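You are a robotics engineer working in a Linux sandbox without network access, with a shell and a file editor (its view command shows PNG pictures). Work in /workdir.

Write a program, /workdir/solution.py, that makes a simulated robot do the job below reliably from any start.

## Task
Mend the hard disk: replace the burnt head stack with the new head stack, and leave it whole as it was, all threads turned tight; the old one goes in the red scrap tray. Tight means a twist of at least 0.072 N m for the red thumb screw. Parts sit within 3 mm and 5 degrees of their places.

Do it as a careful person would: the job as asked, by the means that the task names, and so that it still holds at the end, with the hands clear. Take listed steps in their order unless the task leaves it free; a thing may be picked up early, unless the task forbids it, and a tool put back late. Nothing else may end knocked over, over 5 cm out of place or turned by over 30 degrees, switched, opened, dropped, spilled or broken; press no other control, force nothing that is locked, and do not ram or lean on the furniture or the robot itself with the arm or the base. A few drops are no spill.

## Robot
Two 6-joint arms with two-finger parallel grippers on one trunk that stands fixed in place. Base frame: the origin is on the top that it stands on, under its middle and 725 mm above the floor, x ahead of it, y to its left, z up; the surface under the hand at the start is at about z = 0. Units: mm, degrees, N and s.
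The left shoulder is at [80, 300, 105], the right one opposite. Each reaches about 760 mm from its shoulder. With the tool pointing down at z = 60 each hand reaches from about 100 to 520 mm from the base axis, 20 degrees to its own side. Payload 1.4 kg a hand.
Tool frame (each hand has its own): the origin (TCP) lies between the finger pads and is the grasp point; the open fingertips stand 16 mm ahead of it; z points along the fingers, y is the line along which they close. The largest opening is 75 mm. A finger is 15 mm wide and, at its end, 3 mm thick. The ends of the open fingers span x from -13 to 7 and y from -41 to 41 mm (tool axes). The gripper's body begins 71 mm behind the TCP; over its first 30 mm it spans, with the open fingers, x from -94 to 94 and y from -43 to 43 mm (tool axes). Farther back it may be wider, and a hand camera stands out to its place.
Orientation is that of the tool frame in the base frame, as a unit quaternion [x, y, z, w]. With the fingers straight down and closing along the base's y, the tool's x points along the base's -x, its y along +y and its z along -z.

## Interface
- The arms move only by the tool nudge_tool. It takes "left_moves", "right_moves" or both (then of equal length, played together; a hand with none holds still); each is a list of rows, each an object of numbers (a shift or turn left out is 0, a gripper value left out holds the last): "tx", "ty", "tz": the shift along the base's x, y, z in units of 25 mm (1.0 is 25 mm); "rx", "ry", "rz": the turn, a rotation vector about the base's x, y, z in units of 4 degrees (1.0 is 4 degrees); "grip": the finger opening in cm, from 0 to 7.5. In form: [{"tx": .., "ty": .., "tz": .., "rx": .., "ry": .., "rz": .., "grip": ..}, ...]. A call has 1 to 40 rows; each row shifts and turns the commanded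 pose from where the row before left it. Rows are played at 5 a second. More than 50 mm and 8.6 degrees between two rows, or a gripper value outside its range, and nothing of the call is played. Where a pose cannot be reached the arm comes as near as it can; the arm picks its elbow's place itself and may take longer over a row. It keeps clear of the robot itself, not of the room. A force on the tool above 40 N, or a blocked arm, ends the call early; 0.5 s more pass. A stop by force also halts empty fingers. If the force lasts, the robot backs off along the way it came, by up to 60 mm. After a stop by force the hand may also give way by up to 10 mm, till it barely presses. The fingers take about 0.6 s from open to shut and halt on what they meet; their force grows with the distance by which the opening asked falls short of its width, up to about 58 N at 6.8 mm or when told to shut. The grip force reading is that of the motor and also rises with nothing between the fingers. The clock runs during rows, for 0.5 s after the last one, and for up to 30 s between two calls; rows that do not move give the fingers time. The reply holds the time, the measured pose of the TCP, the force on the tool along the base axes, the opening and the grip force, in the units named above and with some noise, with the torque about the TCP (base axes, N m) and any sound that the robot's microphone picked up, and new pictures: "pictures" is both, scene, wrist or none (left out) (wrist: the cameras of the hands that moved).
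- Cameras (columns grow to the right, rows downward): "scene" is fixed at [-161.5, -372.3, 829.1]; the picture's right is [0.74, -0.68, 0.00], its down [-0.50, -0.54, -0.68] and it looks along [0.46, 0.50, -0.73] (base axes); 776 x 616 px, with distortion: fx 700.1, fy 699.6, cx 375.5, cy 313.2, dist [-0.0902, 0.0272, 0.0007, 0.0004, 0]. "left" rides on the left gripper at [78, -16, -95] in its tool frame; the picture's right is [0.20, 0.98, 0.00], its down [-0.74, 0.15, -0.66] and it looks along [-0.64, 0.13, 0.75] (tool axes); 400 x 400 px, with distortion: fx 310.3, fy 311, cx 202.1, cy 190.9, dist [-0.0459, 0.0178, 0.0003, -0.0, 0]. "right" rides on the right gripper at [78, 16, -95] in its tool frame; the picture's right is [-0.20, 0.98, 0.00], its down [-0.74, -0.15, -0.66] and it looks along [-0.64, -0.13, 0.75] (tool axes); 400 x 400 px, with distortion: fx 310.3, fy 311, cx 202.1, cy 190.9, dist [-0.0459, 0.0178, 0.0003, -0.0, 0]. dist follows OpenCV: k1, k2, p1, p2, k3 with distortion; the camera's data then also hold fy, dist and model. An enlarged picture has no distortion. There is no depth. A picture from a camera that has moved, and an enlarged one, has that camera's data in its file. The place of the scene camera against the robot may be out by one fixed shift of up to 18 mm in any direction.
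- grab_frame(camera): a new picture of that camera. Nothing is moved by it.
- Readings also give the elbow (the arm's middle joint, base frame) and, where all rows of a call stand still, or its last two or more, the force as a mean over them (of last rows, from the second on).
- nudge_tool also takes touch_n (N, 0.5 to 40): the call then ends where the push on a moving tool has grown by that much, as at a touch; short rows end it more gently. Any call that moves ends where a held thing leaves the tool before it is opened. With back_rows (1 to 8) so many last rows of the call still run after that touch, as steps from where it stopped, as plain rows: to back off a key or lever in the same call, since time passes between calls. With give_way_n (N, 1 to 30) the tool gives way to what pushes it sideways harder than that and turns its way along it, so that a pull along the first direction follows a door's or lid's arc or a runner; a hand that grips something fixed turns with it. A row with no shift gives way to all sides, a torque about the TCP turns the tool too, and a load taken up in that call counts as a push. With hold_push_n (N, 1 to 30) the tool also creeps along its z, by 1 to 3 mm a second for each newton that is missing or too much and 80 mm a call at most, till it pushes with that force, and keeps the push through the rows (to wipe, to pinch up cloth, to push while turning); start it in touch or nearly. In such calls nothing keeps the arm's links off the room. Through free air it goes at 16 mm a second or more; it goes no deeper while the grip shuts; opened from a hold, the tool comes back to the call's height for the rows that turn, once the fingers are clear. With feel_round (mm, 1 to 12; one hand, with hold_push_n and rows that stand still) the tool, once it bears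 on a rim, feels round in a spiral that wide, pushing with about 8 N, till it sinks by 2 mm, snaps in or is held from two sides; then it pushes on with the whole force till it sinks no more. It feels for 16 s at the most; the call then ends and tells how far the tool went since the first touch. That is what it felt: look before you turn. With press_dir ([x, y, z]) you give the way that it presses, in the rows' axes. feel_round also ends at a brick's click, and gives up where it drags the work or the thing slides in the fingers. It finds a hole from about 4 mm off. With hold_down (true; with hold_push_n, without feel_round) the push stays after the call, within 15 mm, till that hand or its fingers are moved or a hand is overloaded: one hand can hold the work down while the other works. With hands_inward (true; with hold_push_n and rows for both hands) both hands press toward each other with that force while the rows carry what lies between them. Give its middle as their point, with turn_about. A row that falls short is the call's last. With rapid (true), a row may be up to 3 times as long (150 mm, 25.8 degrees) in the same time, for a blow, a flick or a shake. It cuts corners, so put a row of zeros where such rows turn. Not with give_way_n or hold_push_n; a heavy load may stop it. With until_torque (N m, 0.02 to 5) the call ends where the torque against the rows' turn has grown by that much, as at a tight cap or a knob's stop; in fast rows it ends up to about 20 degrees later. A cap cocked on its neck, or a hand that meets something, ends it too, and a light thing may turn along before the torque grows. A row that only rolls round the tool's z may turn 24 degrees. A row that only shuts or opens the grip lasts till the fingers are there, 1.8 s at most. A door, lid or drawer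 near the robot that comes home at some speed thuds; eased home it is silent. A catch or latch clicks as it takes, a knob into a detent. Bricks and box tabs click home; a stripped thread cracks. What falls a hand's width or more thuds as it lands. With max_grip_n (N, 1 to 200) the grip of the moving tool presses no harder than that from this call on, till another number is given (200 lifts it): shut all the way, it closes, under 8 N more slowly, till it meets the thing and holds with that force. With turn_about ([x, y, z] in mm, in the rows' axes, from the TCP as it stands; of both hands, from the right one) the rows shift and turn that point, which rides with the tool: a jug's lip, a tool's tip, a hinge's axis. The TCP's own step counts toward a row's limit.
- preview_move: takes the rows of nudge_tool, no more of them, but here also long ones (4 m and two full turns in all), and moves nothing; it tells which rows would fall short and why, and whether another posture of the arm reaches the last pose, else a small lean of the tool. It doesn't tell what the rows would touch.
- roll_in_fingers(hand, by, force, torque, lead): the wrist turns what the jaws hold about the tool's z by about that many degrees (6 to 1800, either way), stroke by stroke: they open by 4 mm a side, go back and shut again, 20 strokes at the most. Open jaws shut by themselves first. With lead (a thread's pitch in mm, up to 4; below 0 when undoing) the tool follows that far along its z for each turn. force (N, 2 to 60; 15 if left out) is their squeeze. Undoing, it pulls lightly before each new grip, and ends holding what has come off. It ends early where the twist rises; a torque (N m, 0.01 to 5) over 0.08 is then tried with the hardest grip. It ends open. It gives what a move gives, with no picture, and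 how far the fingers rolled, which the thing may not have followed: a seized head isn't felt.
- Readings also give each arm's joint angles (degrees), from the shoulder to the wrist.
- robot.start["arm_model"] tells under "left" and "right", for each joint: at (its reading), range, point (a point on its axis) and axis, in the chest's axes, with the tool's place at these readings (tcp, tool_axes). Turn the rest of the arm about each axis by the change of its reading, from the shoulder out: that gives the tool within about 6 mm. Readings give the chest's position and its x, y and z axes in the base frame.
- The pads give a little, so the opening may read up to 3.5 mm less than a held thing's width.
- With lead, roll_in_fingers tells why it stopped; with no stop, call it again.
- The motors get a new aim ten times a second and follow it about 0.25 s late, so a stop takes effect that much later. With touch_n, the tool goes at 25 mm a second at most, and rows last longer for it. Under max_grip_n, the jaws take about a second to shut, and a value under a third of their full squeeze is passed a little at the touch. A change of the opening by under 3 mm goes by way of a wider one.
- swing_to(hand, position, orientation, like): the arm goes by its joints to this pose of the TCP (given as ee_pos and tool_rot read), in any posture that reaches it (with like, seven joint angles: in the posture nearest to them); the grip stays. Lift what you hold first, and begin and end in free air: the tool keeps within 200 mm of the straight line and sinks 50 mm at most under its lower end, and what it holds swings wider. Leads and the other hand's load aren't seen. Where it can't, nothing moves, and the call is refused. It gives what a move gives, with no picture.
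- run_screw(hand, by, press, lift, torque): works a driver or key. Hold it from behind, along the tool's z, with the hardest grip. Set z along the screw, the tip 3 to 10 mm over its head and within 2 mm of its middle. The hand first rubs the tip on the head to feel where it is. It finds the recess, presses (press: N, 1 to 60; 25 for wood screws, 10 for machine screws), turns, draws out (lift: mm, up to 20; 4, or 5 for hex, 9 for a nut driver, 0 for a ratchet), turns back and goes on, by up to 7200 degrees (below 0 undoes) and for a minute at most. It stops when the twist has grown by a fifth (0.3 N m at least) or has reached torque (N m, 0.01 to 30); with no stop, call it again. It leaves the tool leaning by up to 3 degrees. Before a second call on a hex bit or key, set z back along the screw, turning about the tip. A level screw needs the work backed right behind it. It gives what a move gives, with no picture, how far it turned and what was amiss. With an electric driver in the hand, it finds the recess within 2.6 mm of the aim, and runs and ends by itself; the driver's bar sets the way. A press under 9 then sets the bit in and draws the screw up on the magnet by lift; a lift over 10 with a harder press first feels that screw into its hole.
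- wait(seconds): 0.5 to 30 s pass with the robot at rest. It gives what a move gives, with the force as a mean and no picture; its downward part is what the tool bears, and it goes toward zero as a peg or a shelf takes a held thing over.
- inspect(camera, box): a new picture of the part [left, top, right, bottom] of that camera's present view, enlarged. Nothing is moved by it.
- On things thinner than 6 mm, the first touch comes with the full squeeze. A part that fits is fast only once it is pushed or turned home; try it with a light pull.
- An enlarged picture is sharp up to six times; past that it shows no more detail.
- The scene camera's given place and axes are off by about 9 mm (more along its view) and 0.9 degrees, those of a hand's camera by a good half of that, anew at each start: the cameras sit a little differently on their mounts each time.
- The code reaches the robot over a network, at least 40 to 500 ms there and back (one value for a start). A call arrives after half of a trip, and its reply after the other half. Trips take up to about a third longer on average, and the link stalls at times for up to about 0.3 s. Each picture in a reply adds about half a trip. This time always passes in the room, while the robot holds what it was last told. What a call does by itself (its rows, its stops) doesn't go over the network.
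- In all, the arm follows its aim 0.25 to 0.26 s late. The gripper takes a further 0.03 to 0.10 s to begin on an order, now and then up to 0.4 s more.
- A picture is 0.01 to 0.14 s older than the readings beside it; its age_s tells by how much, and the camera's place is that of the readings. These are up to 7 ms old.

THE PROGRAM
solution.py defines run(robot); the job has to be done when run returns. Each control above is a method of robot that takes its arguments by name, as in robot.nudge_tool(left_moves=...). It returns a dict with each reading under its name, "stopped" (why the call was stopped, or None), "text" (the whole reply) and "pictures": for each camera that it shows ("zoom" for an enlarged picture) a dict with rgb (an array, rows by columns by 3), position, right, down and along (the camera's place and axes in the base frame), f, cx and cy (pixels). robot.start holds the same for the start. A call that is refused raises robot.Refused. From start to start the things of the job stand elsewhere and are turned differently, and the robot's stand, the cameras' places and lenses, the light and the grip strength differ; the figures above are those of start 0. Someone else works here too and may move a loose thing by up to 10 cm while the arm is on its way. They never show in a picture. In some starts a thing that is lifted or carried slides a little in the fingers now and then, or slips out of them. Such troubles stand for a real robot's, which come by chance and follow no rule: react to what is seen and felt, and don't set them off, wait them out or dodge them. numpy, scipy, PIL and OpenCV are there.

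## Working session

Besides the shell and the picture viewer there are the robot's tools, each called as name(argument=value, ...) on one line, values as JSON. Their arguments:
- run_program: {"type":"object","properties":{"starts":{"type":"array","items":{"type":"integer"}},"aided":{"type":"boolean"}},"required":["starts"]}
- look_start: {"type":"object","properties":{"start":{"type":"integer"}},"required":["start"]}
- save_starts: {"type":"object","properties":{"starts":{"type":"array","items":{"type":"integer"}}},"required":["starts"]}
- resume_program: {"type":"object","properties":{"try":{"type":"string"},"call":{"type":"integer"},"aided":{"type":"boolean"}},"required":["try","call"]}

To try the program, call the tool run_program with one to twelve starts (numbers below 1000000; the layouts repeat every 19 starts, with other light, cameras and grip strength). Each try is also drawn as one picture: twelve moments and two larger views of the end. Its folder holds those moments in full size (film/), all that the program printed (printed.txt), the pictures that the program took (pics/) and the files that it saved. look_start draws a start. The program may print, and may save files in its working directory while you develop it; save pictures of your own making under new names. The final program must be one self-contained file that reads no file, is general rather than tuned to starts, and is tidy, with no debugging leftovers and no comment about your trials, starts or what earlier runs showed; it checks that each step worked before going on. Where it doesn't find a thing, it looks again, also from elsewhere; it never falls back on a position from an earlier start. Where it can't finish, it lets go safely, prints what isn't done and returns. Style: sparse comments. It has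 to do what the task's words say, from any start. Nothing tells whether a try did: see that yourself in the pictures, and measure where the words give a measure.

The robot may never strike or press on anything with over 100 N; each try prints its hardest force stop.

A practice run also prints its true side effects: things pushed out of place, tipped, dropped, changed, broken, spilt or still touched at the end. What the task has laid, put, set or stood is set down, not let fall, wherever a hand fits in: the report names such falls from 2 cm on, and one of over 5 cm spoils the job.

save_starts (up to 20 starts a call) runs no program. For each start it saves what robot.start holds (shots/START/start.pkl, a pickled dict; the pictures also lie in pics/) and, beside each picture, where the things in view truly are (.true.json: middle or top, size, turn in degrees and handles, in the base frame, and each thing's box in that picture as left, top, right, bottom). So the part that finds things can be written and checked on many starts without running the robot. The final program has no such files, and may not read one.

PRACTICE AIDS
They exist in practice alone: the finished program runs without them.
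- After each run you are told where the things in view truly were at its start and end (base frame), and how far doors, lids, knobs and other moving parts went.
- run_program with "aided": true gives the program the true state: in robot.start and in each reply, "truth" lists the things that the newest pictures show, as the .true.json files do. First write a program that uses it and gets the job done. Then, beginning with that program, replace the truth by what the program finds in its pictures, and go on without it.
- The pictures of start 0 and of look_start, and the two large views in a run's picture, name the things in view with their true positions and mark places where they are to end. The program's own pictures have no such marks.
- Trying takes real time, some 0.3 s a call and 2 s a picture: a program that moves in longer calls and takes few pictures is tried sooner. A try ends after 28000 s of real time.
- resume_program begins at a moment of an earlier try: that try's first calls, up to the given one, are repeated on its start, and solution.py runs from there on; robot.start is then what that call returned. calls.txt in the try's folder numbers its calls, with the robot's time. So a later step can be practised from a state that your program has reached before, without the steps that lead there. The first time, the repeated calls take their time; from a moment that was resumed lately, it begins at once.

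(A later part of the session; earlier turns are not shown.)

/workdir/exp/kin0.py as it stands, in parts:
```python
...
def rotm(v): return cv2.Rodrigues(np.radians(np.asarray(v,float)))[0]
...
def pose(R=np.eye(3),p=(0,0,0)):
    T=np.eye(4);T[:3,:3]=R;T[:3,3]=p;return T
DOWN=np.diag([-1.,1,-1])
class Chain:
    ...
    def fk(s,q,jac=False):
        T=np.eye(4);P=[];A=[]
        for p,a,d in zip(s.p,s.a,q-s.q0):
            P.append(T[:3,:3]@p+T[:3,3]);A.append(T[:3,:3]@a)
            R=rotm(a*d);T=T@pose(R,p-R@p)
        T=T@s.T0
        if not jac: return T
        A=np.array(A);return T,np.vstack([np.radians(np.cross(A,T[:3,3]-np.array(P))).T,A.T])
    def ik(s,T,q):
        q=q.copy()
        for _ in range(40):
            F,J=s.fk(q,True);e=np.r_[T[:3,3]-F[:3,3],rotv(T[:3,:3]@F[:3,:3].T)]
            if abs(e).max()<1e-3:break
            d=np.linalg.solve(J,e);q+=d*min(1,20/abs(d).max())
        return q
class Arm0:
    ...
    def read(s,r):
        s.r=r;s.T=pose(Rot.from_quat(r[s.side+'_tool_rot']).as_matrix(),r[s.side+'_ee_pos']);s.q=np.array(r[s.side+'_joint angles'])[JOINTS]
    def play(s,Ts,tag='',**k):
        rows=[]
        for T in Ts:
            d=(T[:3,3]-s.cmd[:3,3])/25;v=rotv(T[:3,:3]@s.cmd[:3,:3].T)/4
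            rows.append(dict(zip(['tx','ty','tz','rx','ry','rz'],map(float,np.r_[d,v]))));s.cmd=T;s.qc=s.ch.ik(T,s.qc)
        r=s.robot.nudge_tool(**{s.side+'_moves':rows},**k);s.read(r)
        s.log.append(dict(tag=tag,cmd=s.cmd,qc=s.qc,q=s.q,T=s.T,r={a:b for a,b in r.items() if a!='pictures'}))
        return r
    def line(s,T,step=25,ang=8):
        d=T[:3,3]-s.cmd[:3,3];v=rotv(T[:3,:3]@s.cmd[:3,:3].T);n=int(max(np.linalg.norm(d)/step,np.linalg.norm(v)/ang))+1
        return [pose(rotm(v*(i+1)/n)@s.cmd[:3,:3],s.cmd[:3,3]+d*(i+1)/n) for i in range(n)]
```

run_program(starts=[0,3,4,6], aided=true)

```text
start 0: the program ran to its end; ended at 104 s after 103 calls; force stops 0; side effects: none; picture: runs/004_start0/film.png
truly, at the start (base frame, mm): new head stack middle [102.0, 44.0, 7.0], turned 82.0 degrees; hard disk cover middle [260.0, 0.0, 32.0], turned -90.0 degrees; red thumb screw middle [194.0, 44.0, 34.0], turned -90.0 degrees; red thumb screw middle [326.0, 43.0, 34.0], turned -90.0 degrees; red thumb screw middle [194.0, -43.0, 34.0], turned -90.0 degrees; red thumb screw middle [326.0, -44.0, 34.0], turned -90.0 degrees; red scrap tray top [395.0, 160.0, 4.0], turned -90.0 degrees; slim laptop drive middle [415.0, -350.0, 23.0], turned -90.0 degrees; red scrap tray middle [395.0, 160.0, 12.0], turned -90.0 degrees; yellow shock pad middle [410.0, -445.0, 3.0], turned -96.0 degrees; orange sealing frame middle [252.0, -355.0, 7.0], turned -88.0 degrees; screw holder middle [290.0, 165.0, 6.0], turned -90.0 degrees; head stack stand middle [208.0, 165.0, 12.0], turned -90.0 degrees; rugged case shell middle [260.0, -520.0, 23.0], turned -90.0 degrees; portable drive leaflet middle [584.0, -520.0, 133.0], turned -90.0 degrees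; hard disk leaflet middle [573.0, -45.0, 133.0], turned -89.0 degrees
truly, at the end (base frame, mm): new head stack middle [102.0, 44.0, 7.0], turned 82.0 degrees; hard disk cover middle [260.0, 0.0, 32.0], turned -90.0 degrees; red thumb screw middle [194.0, 44.0, 34.0], turned -90.0 degrees; red thumb screw middle [326.0, 43.0, 34.0], turned -90.0 degrees; red thumb screw middle [194.0, -43.0, 34.0], turned -90.0 degrees; red thumb screw middle [326.0, -44.0, 34.0], turned -90.0 degrees; red scrap tray top [395.0, 160.0, 4.0], turned -90.0 degrees; hard disk body middle [260.0, 0.0, 17.0], turned -90.0 degrees; slim laptop drive middle [415.0, -350.0, 23.0], turned -90.0 degrees; drive rest middle [415.0, -350.0, 9.0], turned -90.0 degrees; yellow shock pad middle [410.0, -445.0, 3.0], turned -96.0 degrees; screw holder middle [290.0, 165.0, 6.0], turned -90.0 degrees; orange sealing frame middle [252.0, -355.0, 7.0], turned -88.0 degrees; head stack stand middle [208.0, 165.0, 12.0], turned -90.0 degrees; red scrap tray middle [395.0, 160.0, 12.0], turned -90.0 degrees; bridge board middle [390.0, -520.0, 8.0], turned -85.0 degrees
3 [ 1.  -0.6  1.   1.   1.   1. ] [ 0.19 -1.56  1.73  0.82  0.9   0.8 ] [ 0.09 -1.56  1.53  0.62  0.8   0.5 ] [-3.7  7.6  3.9] [-5.2, 7.05, -3.13]
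3 [-1.   0.6 -1.  -1.  -1.  -1. ] [-0.21  0.04 -1.07 -0.78 -1.2  -1.1 ] [-0.11  0.04 -0.87 -0.38 -1.1  -0.8 ] [ 1.2 -5.3  2.6] [2.68, -2.52, 2.44]
3 [ 1.  -0.6  1.   1.   1.   1. ] [0.39 0.04 1.83 0.72 0.8  1.  ] [0.29 0.04 1.53 0.42 0.6  0.7 ] [-5.   6.3 -5.4] [-2.63, 2.91, -2.83]
3 [ 1.  -0.6 -1.   1.  -1.  -1. ] [ 0.29 -0.26  0.43  0.32 -1.1  -1.  ] [ 0.19 -0.26  0.43 -0.08 -0.9  -0.9 ] [-3.1 -0.3 -0.2] [2.73, -4.32, 2.09]
3 [-1.   0.6 -1.  -1.  -1.  -1. ] [-0.51 -0.06  0.43 -1.28 -1.2  -1.2 ] [-0.51 -0.06  0.43 -1.18 -0.9  -0.8 ] [ 2.3 -1.9 -2.4] [2.89, -2.78, 1.32]
5 [ 1.  -0.6  1.   1.   1.   1. ] [ 0.39 -0.06  1.93  0.22  1.    0.8 ] [ 0.39 -0.06  1.83  0.12  0.8   0.6 ] [-5.1  6.3 -5.9] [-3.33, 3.41, -3.11]
5 [-1.   0.6 -1.  -1.  -1.  -1. ] [-0.51  0.04 -0.77 -0.88 -1.2  -0.8 ] [-0.41  0.04 -0.67 -0.58 -1.   -0.6 ] [ 3.3 -4.1  1.9] [2.46, -0.91, 1.6]
5 [ 1.  -0.6  1.   1.   1.   1. ] [0.49 0.04 1.23 0.62 0.9  0.7 ] [0.49 0.04 1.23 0.42 0.7  0.5 ] [-4.5  5.2 -4.4] [-3.03, 3.0, -2.48]
5 [ 1.  -0.6 -1.   1.  -1.  -1. ] [ 0.29 -0.36 -0.27  0.62 -1.1  -1.  ] [ 0.29 -0.36 -0.27  0.62 -1.1  -0.8 ] [-4.7 -1.1  3.6] [0.61, -2.02, 1.64]
5 [-1.   0.6 -1.  -1.  -1.  -1. ] [-0.51  0.24 -0.77 -0.78 -1.2  -0.9 ] [-0.51  0.14 -0.67 -0.58 -1.   -0.8 ] [ 3.7 -4.   1. ] [3.09, -2.55, 2.6]
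9 [ 1.  -0.6  1.   1.   1.   1. ] [0.59 0.14 1.13 0.72 0.8  0.8 ] [0.59 0.14 1.13 0.72 0.8  0.8 ] [-5.5  5.3 -4.4] [-3.26, 3.88, -2.61]
9 [-1.   0.6 -1.  -1.  -1.  -1. ] [-0.71  0.24 -0.67 -0.68 -1.2  -0.9 ] [-0.71  0.24 -0.67 -0.68 -1.2  -0.9 ] [ 4.3 -3.5  0.7] [3.32, -2.96, 2.05]
9 [ 1.  -0.6  1.   1.   1.   1. ] [0.49 0.24 0.93 0.72 0.8  0.8 ] [0.49 0.24 0.93 0.72 0.7  0.8 ] [-5.2  4.7 -4. ] [-3.89, 3.85, -3.13]
9 [ 1.  -0.6 -1.   1.  -1.  -1. ] [ 0.49 -0.06 -0.77  0.62 -1.   -0.8 ] [ 0.39 -0.06 -0.77  0.62 -1.   -0.8 ] [-3.8 -3.   3.7] [0.79, -2.59, 2.18]
9 [-1.   0.6 -1.  -1.  -1.  -1. ] [-0.61  0.14 -0.77 -0.78 -1.2  -0.9 ] [-0.61  0.14 -0.67 -0.78 -1.1  -0.8 ] [ 4.2 -4.4  1.1] [3.48, -3.1, 2.22]

start 3: the program ran to its end; ended at 103 s after 103 calls; force stops 0; side effects: none; picture: runs/004_start3/film.png
truly, at the start (base frame, mm): new head stack middle [267.0, -53.0, 7.0], turned -31.0 degrees; hard disk cover middle [260.0, 100.0, 32.0], turned -90.0 degrees; red thumb screw middle [194.0, 144.0, 34.0], turned -90.0 degrees; red thumb screw middle [326.0, 143.0, 34.0], turned -90.0 degrees; red thumb screw middle [194.0, 57.0, 34.0], turned -90.0 degrees; red thumb screw middle [326.0, 56.0, 34.0], turned -90.0 degrees; red scrap tray top [419.0, 122.0, 4.0], turned 93.0 degrees; slim laptop drive middle [415.0, -250.0, 23.0], turned -90.0 degrees; drive rest middle [415.0, -250.0, 9.0], turned -90.0 degrees; yellow shock pad middle [410.0, -345.0, 3.0], turned -96.0 degrees; screw holder middle [290.0, 265.0, 6.0], turned -90.0 degrees; bridge board middle [390.0, -420.0, 8.0], turned -85.0 degrees; orange sealing frame middle [252.0, -255.0, 7.0], turned -88.0 degrees; red scrap tray middle [419.0, 122.0, 12.0], turned 93.0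 degrees; rugged case shell middle [260.0, -420.0, 23.0], turned -90.0 degrees; head stack stand middle [208.0, 265.0, 12.0], turned -90.0 degrees
truly, at the end (base frame, mm): new head stack middle [267.0, -53.0, 7.0], turned -31.0 degrees; hard disk cover middle [260.0, 100.0, 32.0], turned -90.0 degrees; red thumb screw middle [194.0, 144.0, 34.0], turned -90.0 degrees; red thumb screw middle [326.0, 143.0, 34.0], turned -90.0 degrees; red thumb screw middle [194.0, 57.0, 34.0], turned -90.0 degrees; red thumb screw middle [326.0, 56.0, 34.0], turned -90.0 degrees; red scrap tray top [419.0, 122.0, 4.0], turned 93.0 degrees; hard disk body middle [260.0, 100.0, 17.0], turned -90.0 degrees; slim laptop drive middle [415.0, -250.0, 23.0], turned -90.0 degrees; drive rest middle [415.0, -250.0, 9.0], turned -90.0 degrees; yellow shock pad middle [410.0, -345.0, 3.0], turned -96.0 degrees; bridge board middle [390.0, -420.0, 8.0], turned -85.0 degrees; red scrap tray middle [419.0, 122.0, 12.0], turned 93.0 degrees; orange sealing frame middle [252.0, -255.0, 7.0], turned -88.0 degrees; screw holder middle [290.0, 265.0, 6.0], turned -90.0 degrees; head stack stand middle [208.0, 265.0, 12.0], turned -90.0 degrees
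3 [ 1.  -0.6  1.   1.   1.   1. ] [ 0.31 -0.98  1.46  0.92  1.    0.71] [ 0.21 -0.98  1.36  0.52  0.6   0.31] [-5.6  6.   0.1] [-4.44, 2.77, -2.13]
3 [-1.   0.6 -1.  -1.  -1.  -1. ] [-0.79  0.32 -0.14 -1.28 -1.   -1.29] [-0.69  0.32  0.06 -0.98 -0.7  -0.79] [ 4.  -1.  -2.4] [4.08, -2.72, 1.31]
3 [ 1.  -0.6  1.   1.   1.   1. ] [ 0.21 -0.68  1.46  0.92  1.    0.71] [ 0.01 -0.68  1.36  0.52  0.4   0.21] [-5.3  6.5 -1.4] [-4.24, 2.14, -2.08]
3 [ 1.  -0.6 -1.   1.  -1.  -1. ] [ 0.21 -0.88 -0.44  0.92 -1.   -1.39] [ 0.11 -0.88 -0.34  0.62 -0.7  -1.19] [-1.5 -0.3  5.9] [0.07, -1.26, 1.99]
3 [-1.   0.6 -1.  -1.  -1.  -1. ] [-0.89  0.62 -0.54 -0.98 -1.   -1.39] [-0.79  0.52 -0.44 -0.68 -0.7  -0.99] [ 5.4 -1.2 -1.4] [3.8, -2.3, 1.14]
5 [ 1.  -0.6  1.   1.   1.   1. ] [ 0.11 -0.68  1.16  0.72  0.5   0.41] [ 0.11 -0.68  1.16  0.42  0.4   0.31] [-4.9  5.5 -0.8] [-3.77, 1.97, -1.33]
5 [-1.   0.6 -1.  -1.  -1.  -1. ] [-0.89  0.32 -0.54 -0.98 -1.   -1.09] [-0.79  0.32 -0.34 -0.88 -0.9  -0.79] [ 5.4 -2.  -0.6] [3.92, -2.06, 1.8]
5 [ 1.  -0.6  1.   1.   1.   1. ] [ 0.31 -0.58  1.26  0.72  0.9   0.61] [ 0.31 -0.58  1.16  0.62  0.8   0.51] [-5.1  5.7 -1.1] [-3.76, 2.6, -2.59]
5 [ 1.  -0.6 -1.   1.  -1.  -1. ] [ 0.21 -0.68 -0.54  0.82 -0.8  -0.99] [ 0.21 -0.68 -0.34  0.52 -0.6  -0.79] [-1.9 -1.1  5.1] [0.32, -1.8, 2.48]
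5 [-1.   0.6 -1.  -1.  -1.  -1. ] [-0.69  0.72 -0.54 -0.88 -1.   -1.19] [-0.69  0.72 -0.44 -0.78 -0.8  -1.09] [ 5.2 -2.3 -2. ] [4.46, -2.45, 1.73]
9 [ 1.  -0.6  1.   1.   1.   1. ] [ 0.31 -0.58  1.16  0.62  0.6   0.61] [ 0.31 -0.58  1.06  0.62  0.6   0.61] [-5.7  5.  -0.9] [-4.38, 2.43, -2.2]
9 [-1.   0.6 -1.  -1.  -1.  -1. ] [-0.89  0.62 -0.54 -0.68 -0.9  -0.89] [-0.79  0.62 -0.54 -0.68 -0.8  -0.79] [ 5.4 -1.7 -1.3] [3.76, -1.52, 1.15]
9 [ 1.  -0.6  1.   1.   1.   1. ] [ 0.31 -0.38  1.16  0.62  0.6   0.41] [ 0.31 -0.38  1.16  0.62  0.6   0.41] [-5.3  5.4 -1.8] [-3.93, 2.19, -1.96]
9 [ 1.  -0.6 -1.   1.  -1.  -1. ] [ 0.31 -0.48 -0.64  0.62 -0.9  -0.89] [ 0.21 -0.48 -0.64  0.52 -0.9  -0.89] [-1.6 -2.7  5.2] [0.33, -1.6, 2.84]
9 [-1.   0.6 -1.  -1.  -1.  -1. ] [-0.89  0.62 -0.54 -0.78 -1.   -0.89] [-0.69  0.62 -0.54 -0.68 -0.8  -0.89] [ 5.2 -2.4 -1.6] [3.81, -1.75, 1.32]

start 4: the program ran to its end; ended at 106 s after 103 calls; force stops 0; side effects: none; picture: runs/004_start4/film.png
truly, at the start (base frame, mm): new head stack middle [121.0, 87.0, 7.0], turned -134.0 degrees; hard disk cover middle [310.0, 50.0, 32.0], turned -90.0 degrees; red thumb screw middle [244.0, 94.0, 34.0], turned -90.0 degrees; red thumb screw middle [376.0, 93.0, 34.0], turned -90.0 degrees; red thumb screw middle [244.0, 7.0, 34.0], turned -90.0 degrees; red thumb screw middle [376.0, 6.0, 34.0], turned -90.0 degrees; red scrap tray top [445.0, 210.0, 4.0], turned -90.0 degrees; slim laptop drive middle [465.0, -300.0, 23.0], turned -90.0 degrees; red scrap tray middle [445.0, 210.0, 12.0], turned -90.0 degrees; screw holder middle [340.0, 215.0, 6.0], turned -90.0 degrees; orange sealing frame middle [302.0, -305.0, 7.0], turned -88.0 degrees; yellow shock pad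 middle [460.0, -395.0, 3.0], turned -96.0 degrees; head stack stand middle [258.0, 215.0, 12.0], turned -90.0 degrees; bridge board middle [440.0, -470.0, 8.0], turned -85.0 degrees; rugged case shell middle [310.0, -470.0, 23.0], turned -90.0 degrees; hard disk body middle [310.0, 50.0, 17.0], turned -90.0 degrees
truly, at the end (base frame, mm): new head stack middle [121.0, 87.0, 7.0], turned -134.0 degrees; hard disk cover middle [310.0, 50.0, 32.0], turned -90.0 degrees; red thumb screw middle [244.0, 94.0, 34.0], turned -90.0 degrees; red thumb screw middle [376.0, 93.0, 34.0], turned -90.0 degrees; red thumb screw middle [244.0, 7.0, 34.0], turned -90.0 degrees; red thumb screw middle [376.0, 6.0, 34.0], turned -90.0 degrees; red scrap tray top [445.0, 210.0, 4.0], turned -90.0 degrees; hard disk body middle [310.0, 50.0, 17.0], turned -90.0 degrees; slim laptop drive middle [465.0, -300.0, 23.0], turned -90.0 degrees; drive rest middle [465.0, -300.0, 9.0], turned -90.0 degrees; orange sealing frame middle [302.0, -305.0, 7.0], turned -88.0 degrees; yellow shock pad middle [460.0, -395.0, 3.0], turned -96.0 degrees; screw holder middle [340.0, 215.0, 6.0], turned -90.0 degrees; head stack stand middle [258.0, 215.0, 12.0], turned -90.0 degrees; bridge board middle [440.0, -470.0, 8.0], turned -85.0 degrees; rugged case shell middle [310.0, -470.0, 23.0], turned -90.0 degrees
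3 [ 1.  -0.6  1.   1.   1.   1. ] [ 0.39 -0.77  0.73  1.24  0.9   1.29] [ 0.39 -0.77  0.63  0.94  0.7   0.99] [-5.5  4.2  2.5] [-6.03, 4.9, -2.35]
3 [-1.   0.6 -1.  -1.  -1.  -1. ] [-0.21  0.23 -1.07 -1.06 -1.   -1.01] [-0.01  0.23 -0.97 -0.66 -0.8  -0.71] [ 3.5 -5.8  2. ] [2.61, -1.99, 2.12]
3 [ 1.  -0.6  1.   1.   1.   1. ] [0.29 0.13 1.33 1.04 1.   1.19] [0.19 0.23 1.03 0.74 0.7  0.89] [-5.1  5.3 -4.3] [-2.93, 2.44, -2.72]
3 [ 1.  -0.6 -1.   1.  -1.  -1. ] [ 0.39 -0.37 -0.07  0.44 -0.9  -1.01] [ 0.29 -0.37  0.03  0.04 -0.8  -0.91] [-2.9 -2.2  1.8] [2.35, -2.66, 2.4]
3 [-1.   0.6 -1.  -1.  -1.  -1. ] [ 0.29  0.13 -0.07 -1.86 -0.9  -0.71] [ 0.29  0.13  0.13 -1.36 -0.8  -0.21] [ 0.8 -6.7 -2.5] [3.42, -2.69, 1.57]
5 [ 1.  -0.6  1.   1.   1.   1. ] [0.69 0.23 0.33 1.04 1.   1.39] [0.69 0.23 0.33 0.94 0.8  1.19] [-5.5  2.  -1.5] [-3.98, 2.89, -2.31]
5 [-1.   0.6 -1.  -1.  -1.  -1. ] [ 0.09  0.23 -0.47 -1.16 -0.9  -0.51] [ 0.09  0.23 -0.47 -0.96 -0.7  -0.21] [ 2.3 -5.9 -0.7] [3.24, -1.68, 1.52]
5 [ 1.  -0.6  1.   1.   1.   1. ] [0.49 0.13 1.43 0.64 1.2  1.09] [0.49 0.13 1.43 0.44 1.   0.89] [-6.1  5.  -5.2] [-2.79, 1.87, -2.42]
5 [ 1.  -0.6 -1.   1.  -1.  -1. ] [ 0.49 -0.27 -0.57  0.74 -0.9  -0.81] [ 0.49 -0.27 -0.57  0.54 -0.9  -0.71] [-3.5 -3.8  4. ] [1.14, -2.16, 1.95]
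5 [-1.   0.6 -1.  -1.  -1.  -1. ] [-0.01  0.63 -1.17 -0.66 -1.   -0.81] [-0.01  0.53 -0.97 -0.46 -0.9  -0.71] [ 2.8 -6.  -0.1] [3.5, -2.73, 2.18]
9 [ 1.  -0.6  1.   1.   1.   1. ] [0.59 0.53 1.23 0.74 0.8  1.09] [0.59 0.53 1.03 0.74 0.8  0.99] [-6.5  3.7 -6.4] [-3.22, 1.87, -2.91]
9 [-1.   0.6 -1.  -1.  -1.  -1. ] [-0.21  0.53 -0.87 -0.86 -0.9  -0.61] [-0.21  0.53 -0.77 -0.76 -0.9  -0.61] [ 4.1 -5.2 -0.7] [3.56, -2.17, 1.67]
9 [ 1.  -0.6  1.   1.   1.   1. ] [0.69 0.43 1.03 0.94 0.9  0.89] [0.69 0.43 0.93 0.94 0.9  0.89] [-7.1  3.9 -4.9] [-3.57, 1.8, -2.52]
9 [ 1.  -0.6 -1.   1.  -1.  -1. ] [ 0.49  0.13 -0.77  0.64 -1.   -0.61] [ 0.49  0.13 -0.77  0.54 -0.9  -0.61] [-3.4 -4.1  2.7] [2.3, -3.09, 2.48]
9 [-1.   0.6 -1.  -1.  -1.  -1. ] [-0.41  0.73 -0.57 -0.86 -1.   -0.81] [-0.31  0.73 -0.57 -0.76 -1.   -0.81] [ 3.8 -3.9 -2.6] [3.62, -2.22, 1.25]

start 6: the program ran to its end; ended at 100 s after 103 calls; force stops 0; side effects: none; picture: runs/004_start6/film.png
truly, at the start (base frame, mm): new head stack middle [290.0, -95.0, 7.0], turned 11.0 degrees; hard disk cover middle [210.0, 0.0, 32.0], turned -90.0 degrees; red thumb screw middle [144.0, 44.0, 34.0], turned -90.0 degrees; red thumb screw middle [276.0, 43.0, 34.0], turned -90.0 degrees; red thumb screw middle [144.0, -43.0, 34.0], turned -90.0 degrees; red thumb screw middle [276.0, -44.0, 34.0], turned -90.0 degrees; red scrap tray top [345.0, 160.0, 4.0], turned -90.0 degrees; slim laptop drive middle [365.0, -350.0, 23.0], turned -90.0 degrees; red scrap tray middle [345.0, 160.0, 12.0], turned -90.0 degrees; screw holder middle [240.0, 165.0, 6.0], turned -90.0 degrees; orange sealing frame middle [202.0, -355.0, 7.0], turned -88.0 degrees; portable drive leaflet middle [534.0, -520.0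, 133.0], turned -90.0 degrees; hard disk leaflet middle [517.0, 25.0, 133.0], turned -90.0 degrees; head stack stand middle [158.0, 165.0, 12.0], turned -90.0 degrees; rugged case shell middle [210.0, -520.0, 23.0], turned -90.0 degrees; hard disk body middle [210.0, 0.0, 17.0], turned -90.0 degrees
truly, at the end (base frame, mm): new head stack middle [290.0, -95.0, 7.0], turned 11.0 degrees; hard disk cover middle [210.0, 0.0, 32.0], turned -90.0 degrees; red thumb screw middle [144.0, 44.0, 34.0], turned -90.0 degrees; red thumb screw middle [276.0, 43.0, 34.0], turned -90.0 degrees; red thumb screw middle [144.0, -43.0, 34.0], turned -90.0 degrees; red thumb screw middle [276.0, -44.0, 34.0], turned -90.0 degrees; hard disk body middle [210.0, 0.0, 17.0], turned -90.0 degrees; slim laptop drive middle [365.0, -350.0, 23.0], turned -90.0 degrees; drive rest middle [365.0, -350.0, 9.0], turned -90.0 degrees; yellow shock pad middle [360.0, -445.0, 3.0], turned -96.0 degrees; screw holder middle [240.0, 165.0, 6.0], turned -90.0 degrees; head stack stand middle [158.0, 165.0, 12.0], turned -90.0 degrees; orange sealing frame middle [202.0, -355.0, 7.0], turned -88.0 degrees; red scrap tray middle [345.0, 160.0, 12.0], turned -90.0 degrees; bridge board middle [340.0, -520.0, 8.0], turned -85.0 degrees; portable drive leaflet middle [534.0, -520.0, 133.0], turned -90.0 degrees
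3 [ 1.  -0.6  1.   1.   1.   1. ] [ 0.17 -0.24  0.35  1.19  0.9   1.  ] [ 0.17 -0.04  0.05  0.99  0.8   0.6 ] [-0.9  4.   0.8] [-3.52, 7.09, -2.71]
3 [-1.   0.6 -1.  -1.  -1.  -1. ] [-0.13  0.96 -1.35 -1.01 -1.   -0.8 ] [-0.03  0.96 -1.15 -0.81 -0.9  -0.5 ] [ 2.  -8.2 -1.3] [2.78, -4.57, 1.98]
3 [ 1.  -0.6  1.   1.   1.   1. ] [ 0.27  0.86 -0.05  1.09  0.9   0.9 ] [ 0.17  0.86 -0.15  0.89  0.7   0.7 ] [-0.9  3.1 -3.1] [-2.75, 4.99, -2.61]
3 [ 1.  -0.6 -1.   1.  -1.  -1. ] [ 0.27  0.76 -1.75  0.99 -0.9  -1.  ] [ 0.27  0.76 -1.65  0.69 -0.8  -0.9 ] [-0.8 -4.8  2.2] [1.4, -3.35, 2.6]
3 [-1.   0.6 -1.  -1.  -1.  -1. ] [-0.33  1.06 -2.05 -0.81 -1.2  -1.1 ] [-0.33  1.06 -1.85 -0.51 -1.   -0.7 ] [ 3.9 -9.4  0.7] [2.33, -3.66, 2.12]
5 [ 1.  -0.6  1.   1.   1.   1. ] [0.37 1.06 0.35 1.19 0.9  0.8 ] [0.37 1.06 0.25 0.99 0.8  0.7 ] [-2.7  4.6 -5.7] [-1.62, 1.5, -2.62]
5 [-1.   0.6 -1.  -1.  -1.  -1. ] [-0.13  1.06 -1.35 -0.81 -1.   -0.8 ] [-0.13  1.06 -1.35 -0.61 -0.8  -0.7 ] [ 2.7 -7.9 -0.9] [2.56, -3.4, 1.83]
5 [ 1.  -0.6  1.   1.   1.   1. ] [ 0.17  0.76 -0.55  1.69  1.    0.7 ] [ 0.17  0.76 -0.55  1.49  1.    0.6 ] [-0.8  4.  -1. ] [-1.99, 2.29, -1.66]
5 [ 1.  -0.6 -1.   1.  -1.  -1. ] [ 0.47  0.76 -1.35  0.99 -0.9  -0.8 ] [ 0.47  0.76 -1.35  0.69 -0.8  -0.5 ] [-3.2 -4.8  1.3] [1.61, -3.87, 2.82]
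5 [-1.   0.6 -1.  -1.  -1.  -1. ] [-0.23  0.76 -0.85 -1.11 -1.1  -0.7 ] [-0.23  0.76 -0.85 -0.91 -0.9  -0.5 ] [ 2.6 -6.6 -1.8] [2.24, -3.35, 1.85]
9 [ 1.  -0.6  1.   1.   1.   1. ] [0.47 0.46 0.15 1.19 0.8  0.6 ] [0.47 0.46 0.15 1.19 0.8  0.5 ] [-2.9  4.8 -2. ] [-3.28, 5.27, -2.6]
9 [-1.   0.6 -1.  -1.  -1.  -1. ] [-0.43  0.76 -1.55 -0.71 -1.   -0.8 ] [-0.43  0.76 -1.45 -0.71 -1.   -0.8 ] [ 4.1 -7.8  0.7] [3.04, -3.49, 2.08]
9 [ 1.  -0.6  1.   1.   1.   1. ] [ 0.57  0.76 -0.05  1.19  1.    0.7 ] [ 0.57  0.76 -0.05  1.19  1.    0.7 ] [-3.   4.  -2.7] [-2.68, 3.9, -2.92]
9 [ 1.  -0.6 -1.   1.  -1.  -1. ] [ 0.37  0.46 -1.35  0.89 -1.   -0.9 ] [ 0.37  0.46 -1.25  0.79 -1.   -0.8 ] [-2.7 -3.6  2.8] [1.24, -3.51, 2.84]
9 [-1.   0.6 -1.  -1.  -1.  -1. ] [-0.53  0.96 -1.65 -0.61 -1.1  -0.8 ] [-0.53  0.96 -1.65 -0.61 -1.1  -0.8 ] [ 4.6 -8.4  0.4] [2.56, -3.33, 2.23]
```

```bash
cd /workdir; ls -la --time-style=full-iso runs/*/cal.pkl
```

```text
-rw-r--r-- 1 agent agent 14297153 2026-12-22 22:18:49.531275559 +0000 runs/004_start0/cal.pkl
-rw-r--r-- 1 agent agent 14296523 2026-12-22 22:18:45.619275735 +0000 runs/004_start3/cal.pkl
-rw-r--r-- 1 agent agent 14296923 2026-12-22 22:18:50.035275537 +0000 runs/004_start4/cal.pkl
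-rw-r--r-- 1 agent agent 14297030 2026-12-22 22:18:46.539275694 +0000 runs/004_start6/cal.pkl
```

```bash
cd /workdir; cat > exp/a1.py <<'EOF'
import sys; sys.path.insert(0,'exp')
from kin0 import *
for st in [0,6]:
    D=pickle.load(open(f'runs/004_start{st}/cal.pkl','rb'))
    ch=Chain(D['start']['arm_model']['left'],np.array([0,0,105.]))
    print(st)
    for i,l in enumerate(D['log']):
        if l['tag']!='rest' or (st==6 and i<40): continue
        F,J=ch.fk(l['q'],True)
        w=np.r_[l['r']['left_mean force'],l['r']['left_ft_torque']]
        tau=np.degrees(J[:3].T)/1000@w[:3]+J[3:].T@w[3:]
        print(i,np.round(l['T'][:3,3]-F[:3,3],1),'e',np.round(l['q']-l['qc'],1),'tau',tau[:4],np.round(l['T'][:3,3]-l['cmd'][:3,3],0))
EOF
python3 exp/a1.py
```

```text
0
1 [-0.3  0.1 -0.1] e [-0.1 -1.5  1.8 -1.  -0.7 -0.1] tau [-0.24  0.89  2.31  1.61] [-3.  3.  1.]
3 [-0.1  0.1 -0.3] e [ 0.3 -0.8  1.6 -0.9  0.9  0.8] tau [0.17 0.95 2.1  1.3 ] [-1.  2. -3.]
5 [-0.   0.   0.3] e [-0.3 -0.9  1.5 -0.8 -0.9 -0.9] tau [-0.41  0.79  1.88  1.17] [-2.  3. -1.]
7 [-0.2  0.1  0.2] e [ 0.2 -1.  -0.8  0.6  0.8 -0.8] tau [ 0.17 -0.87 -0.78 -0.11] [1. 1. 9.]
9 [-0.2  0.2 -0.4] e [-0.4  0.1  1.1 -0.8 -1.  -1. ] tau [-0.17  1.05  1.87  1.03] [-1.  2. -6.]
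11 [-0.3 -0.3 -0.2] e [ 0.2 -1.1 -0.7  0.8  0.8 -0.8] tau [ 0.42 -0.66 -0.22  0.27] [-0.  1.  9.]
13 [0.1 0.2 0.1] e [-0.2  0.6 -0.9  0.8  0.7 -1. ] tau [-0.22 -0.64 -1.79 -1.14] [ 3.  3. -1.]
15 [ 0.6 -0.3  0.2] e [-0.4 -0.9  1.2 -0.5 -0.9  0.5] tau [-0.31  0.81  2.34  1.62] [-2.  2.  1.]
17 [-0.3  0.1 -0.4] e [ 0.5 -0.9  0.2  0.1  0.9  0.7] tau [0.4  0.03 0.48 0.45] [-2.  1.  3.]
19 [-0.2 -0.3  0. ] e [-0.3 -1.4  1.3 -0.6 -1.1  0.6] tau [-0.35  0.89  2.45  1.62] [-3.  2.  2.]
21 [-0.2  0.1  0.1] e [ 0.5  1.2 -0.7  0.5  0.9  0.8] tau [ 0.39 -0.44 -1.84 -1.39] [-0. -1. -3.]
23 [ 0.2 -0.2  0. ] e [ 0.5 -1.1  1.3 -0.7  1.   0.7] tau [0.4  1.12 2.59 1.84] [-2.  2.  2.]
25 [-0.  -0.5  0. ] e [-0.3  1.4 -0.7  0.7 -1.   0.7] tau [ 0.04 -0.53 -2.01 -1.5 ] [-1. -0. -6.]
27 [ 0.2 -0.4  0.1] e [-0.2 -0.7 -0.5  0.5 -1.2 -0.5] tau [-0.26 -0.72 -0.87 -0.26] [-1. -2.  5.]
29 [0.2 0.  0.1] e [-0.4 -1.   1.1 -0.6  0.7 -0.4] tau [-0.77  0.98  2.69  1.92] [4. 4. 2.]
31 [-0.1  0.2 -0.2] e [ 0.2  1.7 -0.6  0.4  0.7 -0.8] tau [ 0.41 -0.72 -2.51 -1.87] [ 2.  0. -7.]
33 [-0.1 -0.2 -0.1] e [-0.6  1.2 -0.3 -0.1 -1.  -0.7] tau [-0.03 -0.56 -2.02 -1.54] [ 2. -1. -6.]
35 [-0.4  0.   0.1] e [-0.2 -1.4  1.7 -0.8  0.7  0.5] tau [0.05 1.05 2.6  1.83] [0. 4. 2.]
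37 [-0.2  0.1 -0. ] e [ 0.4  0.5 -0.6 -0.9 -0.6 -0.8] tau [ 0.26 -0.73 -1.76 -1.3 ] [-0. -7. -1.]
39 [-0.1  0.2  0. ] e [-0.3  0.1 -0.1  0.2 -0.9 -1. ] tau [-0.31 -0.68 -1.7  -1.11] [-1.  1. -0.]
41 [-0.3 -0.4  0.1] e [ 0.3 -1.5  1.8 -1.   0.7  0.5] tau [0.55 0.94 2.61 1.82] [-3.  2.  1.]
43 [-0.  -0.3  0.1] e [-0.4  0.5  0.4 -0.3 -1.   0.6] tau [-0.39  0.57  0.75  0.26] [-1.  0. -5.]
45 [ 0.5 -0.2 -0. ] e [-0.5 -1.1  1.   0.5 -1.3 -0.9] tau [-0.53  0.57  1.89  1.46] [-2.  6.  2.]
47 [-0.1  0.2 -0.3] e [ 0.3 -0.8 -0.5  0.5  0.6 -0.9] tau [ 0.22 -0.7  -0.79 -0.24] [0. 0. 6.]
50 [-0.  -0.5 -0.2] e [ 0.1 -1.6  1.5  0.6  0.8  0.5] tau [0.07 1.04 2.68 1.99] [-4.  8.  4.]
52 [-0.1 -0.1 -0.1] e [-0.1  0.  -0.9 -0.4 -1.1 -0.8] tau [-0.28 -0.92 -1.42 -0.86] [ 1. -5.  3.]
54 [-0.2  0.  -0.1] e [0.3 0.  1.5 0.4 0.6 0.7] tau [0.15 0.99 1.5  0.81] [-5.  6. -5.]
56 [ 0.2  0.2 -0.1] e [ 0.2 -0.3  0.4 -0.1 -0.9 -0.9] tau [ 0.09 -0.64 -1.53 -1.06] [-3. -0. -0.]
58 [-0.6  0.1 -0.3] e [-0.5 -0.1  0.4 -1.2 -0.9 -0.8] tau [-0.23 -0.51 -1.23 -0.94] [ 2. -2. -2.]
60 [-0.3  0.   0.1] e [ 0.4 -0.1  1.8  0.1  0.8  0.6] tau [0.24 1.09 1.75 0.99] [-5.  6. -6.]
62 [0.3 0.  0.1] e [-0.4  0.  -0.7 -0.6 -1.  -0.6] tau [-0.49 -0.59 -0.87 -0.5 ] [ 3. -4.  2.]
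64 [ 0.3  0.4 -0.1] e [0.5 0.  1.2 0.4 0.7 0.5] tau [0.23 0.87 1.49 0.89] [-4.  5. -4.]
66 [-0.2  0.  -0. ] e [ 0.3 -0.4 -0.3  0.6 -1.1 -0.8] tau [ 0.25 -0.49 -0.74 -0.36] [-5. -1.  4.]
68 [ 0.  -0.3 -0.2] e [-0.5  0.1 -0.7 -0.6 -1.  -0.8] tau [-0.33 -0.92 -1.45 -0.85] [ 4. -4.  1.]
70 [ 0.3  0.1 -0.2] e [0.6 0.1 1.1 0.7 0.8 0.8] tau [0.12 0.92 1.72 1.1 ] [-6.  5. -4.]
72 [-0.2  0.1  0.1] e [-0.7  0.2 -0.7 -0.7 -1.2 -0.9] tau [-0.31 -0.76 -1.47 -1.01] [ 4. -4.  1.]
74 [-0.1 -0.1  0.1] e [0.5 0.2 0.9 0.7 0.7 0.8] tau [0.37 1.1  1.9  1.15] [-5.  5. -4.]
76 [-0.1 -0.   0.1] e [ 0.4 -0.1 -0.8  0.6 -1.  -0.8] tau [ 0.32 -0.64 -0.94 -0.43] [-4. -3.  4.]
78 [-0.2 -0.2  0. ] e [-0.6  0.1 -0.7 -0.8 -1.1 -0.8] tau [-0.34 -0.78 -1.51 -1.02] [ 4. -4.  1.]
6
41 [0.3 0.2 0. ] e [-0.4 -0.5  0.5 -0.4 -0.9  0.6] tau [-0.32  0.66  1.89  1.22] [-1.  0.  1.]
43 [-0.   0.2 -0.1] e [-0.4 -0.  -1.4  1.1 -0.9  0.4] tau [-0.09 -0.69 -1.08 -0.42] [-0. -1.  5.]
45 [-0.   0.  -0.2] e [ 0.3  1.8 -0.8  0.4  0.8  0.7] tau [ 0.31 -0.57 -2.15 -1.57] [ 1. -1. -6.]
47 [-0.1 -0.1  0. ] e [ 0.3 -0.5  0.7 -0.7  1.1 -0.8] tau [0.63 0.77 1.97 1.28] [ 2.  1. -1.]
50 [ 0.3 -0.3 -0. ] e [ 0.2 -0.   0.1  1.   0.8  0.6] tau [-0.05  0.9   2.52  1.83] [-1.  4.  1.]
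52 [0.1 0.1 0.4] e [-0.   1.  -1.1 -0.8 -0.9 -0.5] tau [-0.06 -0.7  -1.76 -1.26] [ 2. -8. -1.]
54 [0.  0.1 0.3] e [ 0.2  0.9 -0.1  0.9  0.7  0.7] tau [0.   0.9  1.98 1.3 ] [-1.  3. -3.]
56 [ 0.3  0.2 -0.1] e [ 0.3  0.8 -1.6  0.7 -0.8 -0.9] tau [ 0.1  -0.76 -1.35 -0.7 ] [-1. -5.  2.]
58 [-0.2 -0.4  0.2] e [-0.3  1.1 -1.8 -0.5 -1.  -0.7] tau [-0.06 -0.77 -1.56 -1.04] [ 4. -9.  1.]
60 [-0.1  0.   0.1] e [0.4 1.1 0.3 1.  0.8 0.7] tau [0.23 0.91 1.11 0.43] [-3.  5. -6.]
62 [-0.1 -0.1  0.5] e [-0.1  1.1 -1.3 -0.6 -0.8 -0.7] tau [-0.19 -0.66 -1.46 -1.  ] [ 3. -8. -1.]
64 [-0.4 -0.2 -0. ] e [ 0.2  0.8 -0.5  1.5  1.   0.6] tau [0.22 0.6  1.12 0.69] [-1.  4. -1.]
66 [-0.2 -0.3  0.1] e [ 0.5  0.8 -1.3  0.7 -0.8 -0.5] tau [ 0.12 -0.81 -1.5  -0.8 ] [-3. -5.  1.]
68 [ 0.   0.4 -0. ] e [-0.2  0.8 -0.8 -0.9 -0.9 -0.5] tau [-0.1  -0.69 -1.45 -0.98] [ 3. -7. -2.]
70 [0.3 0.1 0.1] e [0.5 0.5 0.2 1.2 0.8 0.5] tau [0.13 0.86 2.06 1.39] [-3.  5. -2.]
72 [-0.2  0.2  0.1] e [-0.4  0.8 -1.4 -0.7 -1.  -0.8] tau [-0.31 -0.73 -1.57 -1.06] [ 4. -8.  1.]
74 [-0.   0.1  0.3] e [ 0.6  0.8 -0.   1.2  1.   0.7] tau [0.13 0.96 1.76 1.01] [-3.  4. -3.]
76 [0.4 0.1 0.2] e [ 0.4  0.5 -1.2  0.8 -1.  -0.8] tau [ 0.19 -0.86 -1.44 -0.73] [-3. -4.  3.]
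78 [-0.2 -0.2  0.1] e [-0.5  1.  -1.6 -0.6 -1.1 -0.8] tau [-0.23 -0.76 -1.5  -0.95] [ 5. -8.  0.]
```

```bash
cd /workdir; cat exp/kin0.py > solution.py; cat >> solution.py <<'EOF'
def run(robot):
    a=Arm0(robot,'left')
    c=np.array([280,30.])
    az=np.degrees(np.arctan2(c[1]-300,c[0]-60))
    T=pose(rotm([0,0,az])@DOWN,np.r_[c[:2],95]);q=a.ch.ik(T,a.qc)
    a.play(a.line(T),'go')
    for i in range(3):a.play([T],'rest')
    a.play([T]*20,'long')
    def grip(g):
        r=robot.nudge_tool(left_moves=[{'grip':g}]);a.read(r)
        a.log.append(dict(tag='grip',cmd=a.cmd,qc=a.qc,q=a.q,T=a.T,r=r))
    for g in [5,3,1.5,3,5]:grip(g)
    for j in range(6):
        for k in list(range(1,10))+list(range(8,-10,-1))+list(range(-8,1)):
            a.play([a.ch.fk(q+np.eye(6)[j]*.3*k)],'j%d'%j)
        if j in (2,3):
            for g in [3,1.5,5]:grip(g)
    pickle.dump(dict(log=a.log,start=robot.start),open('cal.pkl','wb'))
EOF
```

```text
(no output)
```

run_program(starts=[0,3])

```text
start 0: the program ran to its end; ended at 195 s after 232 calls; force stops 0; side effects: none; picture: runs/005_start0/film.png
truly, at the start (base frame, mm): new head stack middle [102.0, 44.0, 7.0], turned 82.0 degrees; hard disk cover middle [260.0, 0.0, 32.0], turned -90.0 degrees; red thumb screw middle [194.0, 44.0, 34.0], turned -90.0 degrees; red thumb screw middle [326.0, 43.0, 34.0], turned -90.0 degrees; red thumb screw middle [194.0, -43.0, 34.0], turned -90.0 degrees; red thumb screw middle [326.0, -44.0, 34.0], turned -90.0 degrees; red scrap tray top [395.0, 160.0, 4.0], turned -90.0 degrees; slim laptop drive middle [415.0, -350.0, 23.0], turned -90.0 degrees; red scrap tray middle [395.0, 160.0, 12.0], turned -90.0 degrees; yellow shock pad middle [410.0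, -445.0, 3.0], turned -96.0 degrees; orange sealing frame middle [252.0, -355.0, 7.0], turned -88.0 degrees; screw holder middle [290.0, 165.0, 6.0], turned -90.0 degrees; head stack stand middle [208.0, 165.0, 12.0], turned -90.0 degrees; rugged case shell middle [260.0, -520.0, 23.0], turned -90.0 degrees; portable drive leaflet middle [584.0, -520.0, 133.0], turned -90.0 degrees; hard disk leaflet middle [573.0, -45.0, 133.0], turned -89.0 degrees
truly, at the end (base frame, mm): new head stack middle [102.0, 44.0, 7.0], turned 82.0 degrees; hard disk cover middle [260.0, 0.0, 32.0], turned -90.0 degrees; red thumb screw middle [194.0, 44.0, 34.0], turned -90.0 degrees; red thumb screw middle [194.0, -43.0, 34.0], turned -90.0 degrees; red thumb screw middle [326.0, -44.0, 34.0], turned -90.0 degrees; red scrap tray top [395.0, 160.0, 4.0], turned -90.0 degrees; hard disk body middle [260.0, 0.0, 17.0], turned -90.0 degrees; slim laptop drive middle [415.0, -350.0, 23.0], turned -90.0 degrees; screw holder middle [290.0, 165.0, 6.0], turned -90.0 degrees; head stack stand middle [208.0, 165.0, 12.0], turned -90.0 degrees; yellow shock pad middle [410.0, -445.0, 3.0], turned -96.0 degrees; red scrap tray middle [395.0, 160.0, 12.0], turned -90.0 degrees; orange sealing frame middle [252.0, -355.0, 7.0], turned -88.0 degrees; rugged case shell middle [260.0, -520.0, 23.0], turned -90.0 degrees; portable drive leaflet middle [584.0, -520.0, 133.0], turned -90.0 degrees; hard disk leaflet middle [573.0, -45.0, 133.0], turned -89.0 degrees

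start 3: the program ran to its end; ended at 195 s after 232 calls; force stops 0; side effects: none; picture: runs/005_start3/film.png
truly, at the start (base frame, mm): new head stack middle [267.0, -53.0, 7.0], turned -31.0 degrees; hard disk cover middle [260.0, 100.0, 32.0], turned -90.0 degrees; red thumb screw middle [194.0, 144.0, 34.0], turned -90.0 degrees; red thumb screw middle [326.0, 143.0, 34.0], turned -90.0 degrees; red thumb screw middle [194.0, 57.0, 34.0], turned -90.0 degrees; red thumb screw middle [326.0, 56.0, 34.0], turned -90.0 degrees; red scrap tray top [419.0, 122.0, 4.0], turned 93.0 degrees; slim laptop drive middle [415.0, -250.0, 23.0], turned -90.0 degrees; drive rest middle [415.0, -250.0, 9.0], turned -90.0 degrees; yellow shock pad middle [410.0, -345.0, 3.0], turned -96.0 degrees; screw holder middle [290.0, 265.0, 6.0], turned -90.0 degrees; bridge board middle [390.0, -420.0, 8.0], turned -85.0 degrees; orange sealing frame middle [252.0, -255.0, 7.0], turned -88.0 degrees; red scrap tray middle [419.0, 122.0, 12.0], turned 93.0 degrees; rugged case shell middle [260.0, -420.0, 23.0], turned -90.0 degrees; head stack stand middle [208.0, 265.0, 12.0], turned -90.0 degrees
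truly, at the end (base frame, mm): new head stack middle [267.0, -53.0, 7.0], turned -31.0 degrees; hard disk cover middle [260.0, 100.0, 32.0], turned -90.0 degrees; red thumb screw middle [194.0, 144.0, 34.0], turned -90.0 degrees; red thumb screw middle [326.0, 143.0, 34.0], turned -90.0 degrees; red thumb screw middle [194.0, 57.0, 34.0], turned -90.0 degrees; red thumb screw middle [326.0, 56.0, 34.0], turned -90.0 degrees; slim laptop drive middle [415.0, -250.0, 23.0], turned -90.0 degrees; hard disk body middle [260.0, 100.0, 17.0], turned -90.0 degrees; drive rest middle [415.0, -250.0, 9.0], turned -90.0 degrees; yellow shock pad middle [410.0, -345.0, 3.0], turned -96.0 degrees; bridge board middle [390.0, -420.0, 8.0], turned -85.0 degrees; orange sealing frame middle [252.0, -255.0, 7.0], turned -88.0 degrees; red scrap tray middle [419.0, 122.0, 12.0], turned 93.0 degrees; rugged case shell middle [260.0, -420.0, 23.0], turned -90.0 degrees; portable drive leaflet middle [584.0, -420.0, 133.0], turned -90.0 degrees; screw holder middle [290.0, 265.0, 6.0], turned -90.0 degrees
```

```bash
cd /workdir; python3 -c "import matplotlib" ; cat > plot.py <<'EOF'
import cv2,numpy as np
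COL=[(0,0,255),(0,160,0),(255,0,0),(0,160,220),(200,0,200),(100,100,100)]
def plot(panels,out='/workdir/v/p.png',w=1400,h=130):
    ims=[]
    for name,ys in panels:
        im=np.full((h,w,3),255,np.uint8); ys=[np.asarray(y,float) for y in ys]
        lo=min(np.nanmin(y) for y in ys);hi=max(np.nanmax(y) for y in ys)+1e-9
        f=lambda v:(h-6-(v-lo)/(hi-lo)*(h-12))
        if lo<0<hi: cv2.line(im,(0,int(f(0))),(w,int(f(0))),(200,200,200))
        for y,c in zip(ys,COL):
            p=np.c_[np.linspace(5,w-5,len(y)),f(y)].astype(np.int32);cv2.polylines(im,[p],False,c,1,cv2.LINE_AA)
            for q in p: cv2.circle(im,tuple(map(int,q)),1,c,-1)
        cv2.putText(im,f'{name} [{lo:.2f},{hi:.2f}]',(4,14),0,.45,(0,0,0));im[-1]=0;ims.append(im)
    cv2.imwrite(out,np.vstack(ims))
EOF
cat > exp/a2.py <<'EOF'
import sys; sys.path[:0]=['exp','.']
from kin0 import *
from plot import plot
Ls=[pickle.load(open(f'runs/005_start{st}/cal.pkl','rb'))['log'] for st in (0,3)]
L=Ls[0];q0=L[0]['qc']
P=[('j%d'%j,[[l['qc'][j]-q0[j] for l in L]]+[[l['q'][j]-q0[j] for l in M] for M in Ls]) for j in range(6)]
u=np.array([220,-270,0])/348.
P+=[('Frad',[[0]*len(L)]+[[u@l['r']['left_wrist_force'] for l in M] for M in Ls]),('Fz',[[0]*len(L)]+[[l['r']['left_wrist_force'][2] for l in M] for M in Ls])]
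plot(P)
for M in Ls:
  for l in M[:11]: print(l['tag'],l['q']-q0,l['T'][:3,3],l['r']['left_wrist_force'],l['r']['left_ft_torque'])
EOF
python3 exp/a2.py
```

```text
go [-0.33 -1.47  1.62 -0.76 -1.1   0.5 ] [276.6  31.6  97.1] [-5.1, 7.1, -2.8] [-0.06, -0.02, 0.02]
rest [-0.33 -1.47  1.52 -0.56 -1.    0.4 ] [276.4  31.7  97.7] [-4.9, 5.7, -2.4] [-0.09, 0.03, 0.06]
rest [-0.33 -1.47  1.42 -0.56 -1.    0.4 ] [276.4  31.7  97.8] [-5.5, 6.9, -3.5] [-0.1, 0.0, 0.07]
rest [-0.33 -1.47  1.42 -0.56 -1.    0.4 ] [276.4  31.6  97.8] [-5.9, 6.1, -3.7] [-0.11, 0.03, 0.09]
long [-0.23 -1.37  1.32 -0.56 -1.    0.4 ] [276.7  31.2  98. ] [-4.2, 6.0, -3.9] [-0.03, 0.02, 0.07]
grip [-0.23 -1.37  1.32 -0.56 -0.9   0.4 ] [277.2  31.   97.8] [-4.2, 4.6, -1.9] [-0.11, 0.01, 0.03]
grip [-0.23 -1.37  1.32 -0.56 -0.8   0.4 ] [277.4  31.1  97.8] [-3.9, 4.2, -2.1] [-0.09, 0.04, 0.04]
grip [-0.23 -1.37  1.22 -0.56 -0.8   0.5 ] [277.5  31.   97.8] [-3.7, 5.7, -1.8] [-0.1, 0.06, 0.02]
grip [-0.23 -1.37  1.22 -0.56 -0.7   0.5 ] [277.7  31.1  97.8] [-3.2, 5.4, -3.1] [-0.08, 0.07, -0.01]
grip [-0.23 -1.37  1.22 -0.66 -0.7   0.4 ] [277.8  31.4  97.9] [-4.0, 5.8, -2.1] [-0.05, 0.02, 0.02]
j0 [-0.13 -1.37  1.22 -0.56 -0.6   0.4 ] [277.3  31.2  98.1] [-4.7, 7.0, -3.1] [-0.09, 0.05, 0.0]
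go [-0.13 -1.77  2.12 -1.16 -0.7   0.3 ] [276.4  32.3  96.3] [-5.2, 6.0, -2.0] [-0.02, -0.03, -0.02]
rest [-0.13 -1.77  2.12 -1.16 -0.5   0.3 ] [276.8  32.4  96.4] [-4.2, 6.7, -2.1] [-0.08, 0.01, 0.04]
rest [-0.13 -1.77  2.12 -1.16 -0.5   0.3 ] [276.8  32.4  96.4] [-4.7, 5.1, -2.8] [-0.07, 0.03, 0.05]
rest [-0.13 -1.77  2.12 -1.16 -0.5   0.3 ] [276.9  32.3  96.4] [-4.0, 5.6, -2.7] [-0.07, 0.01, 0.05]
long [-0.03 -1.67  2.02 -1.16 -0.5   0.3 ] [277.   32.1  96.7] [-4.0, 5.9, -2.8] [-0.09, 0.01, 0.01]
grip [-0.13 -1.67  1.92 -1.16 -0.5   0.2 ] [277.1  32.1  96.7] [-4.1, 5.4, -2.7] [-0.1, 0.02, 0.02]
grip [-0.13 -1.67  1.92 -1.16 -0.5   0.2 ] [277.2  32.   96.7] [-4.0, 5.9, -2.6] [-0.05, 0.03, 0.04]
grip [-0.13 -1.27  1.42 -0.66 -0.5   0.2 ] [277.4  31.8  96.8] [-3.4, 2.9, -2.0] [-0.06, 0.02, 0.04]
grip [-0.13 -1.27  1.42 -0.66 -0.5   0.2 ] [277.3  31.8  96.8] [-2.7, 3.5, -1.5] [-0.1, -0.02, 0.0]
grip [-0.03 -1.27  1.32 -0.66 -0.5   0.2 ] [277.4  31.7  96.8] [-2.3, 3.7, -2.5] [-0.1, 0.01, 0.05]
j0 [-0.03 -1.27  1.32 -0.66 -0.5   0.2 ] [277.2  31.3  96.6] [-3.8, 4.2, -2.2] [-0.06, 0.02, 0.01]Traceback (most recent call last):
  File "<string>", line 1, in <module>
    import matplotlib
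ModuleNotFoundError: No module named 'matplotlib'
```

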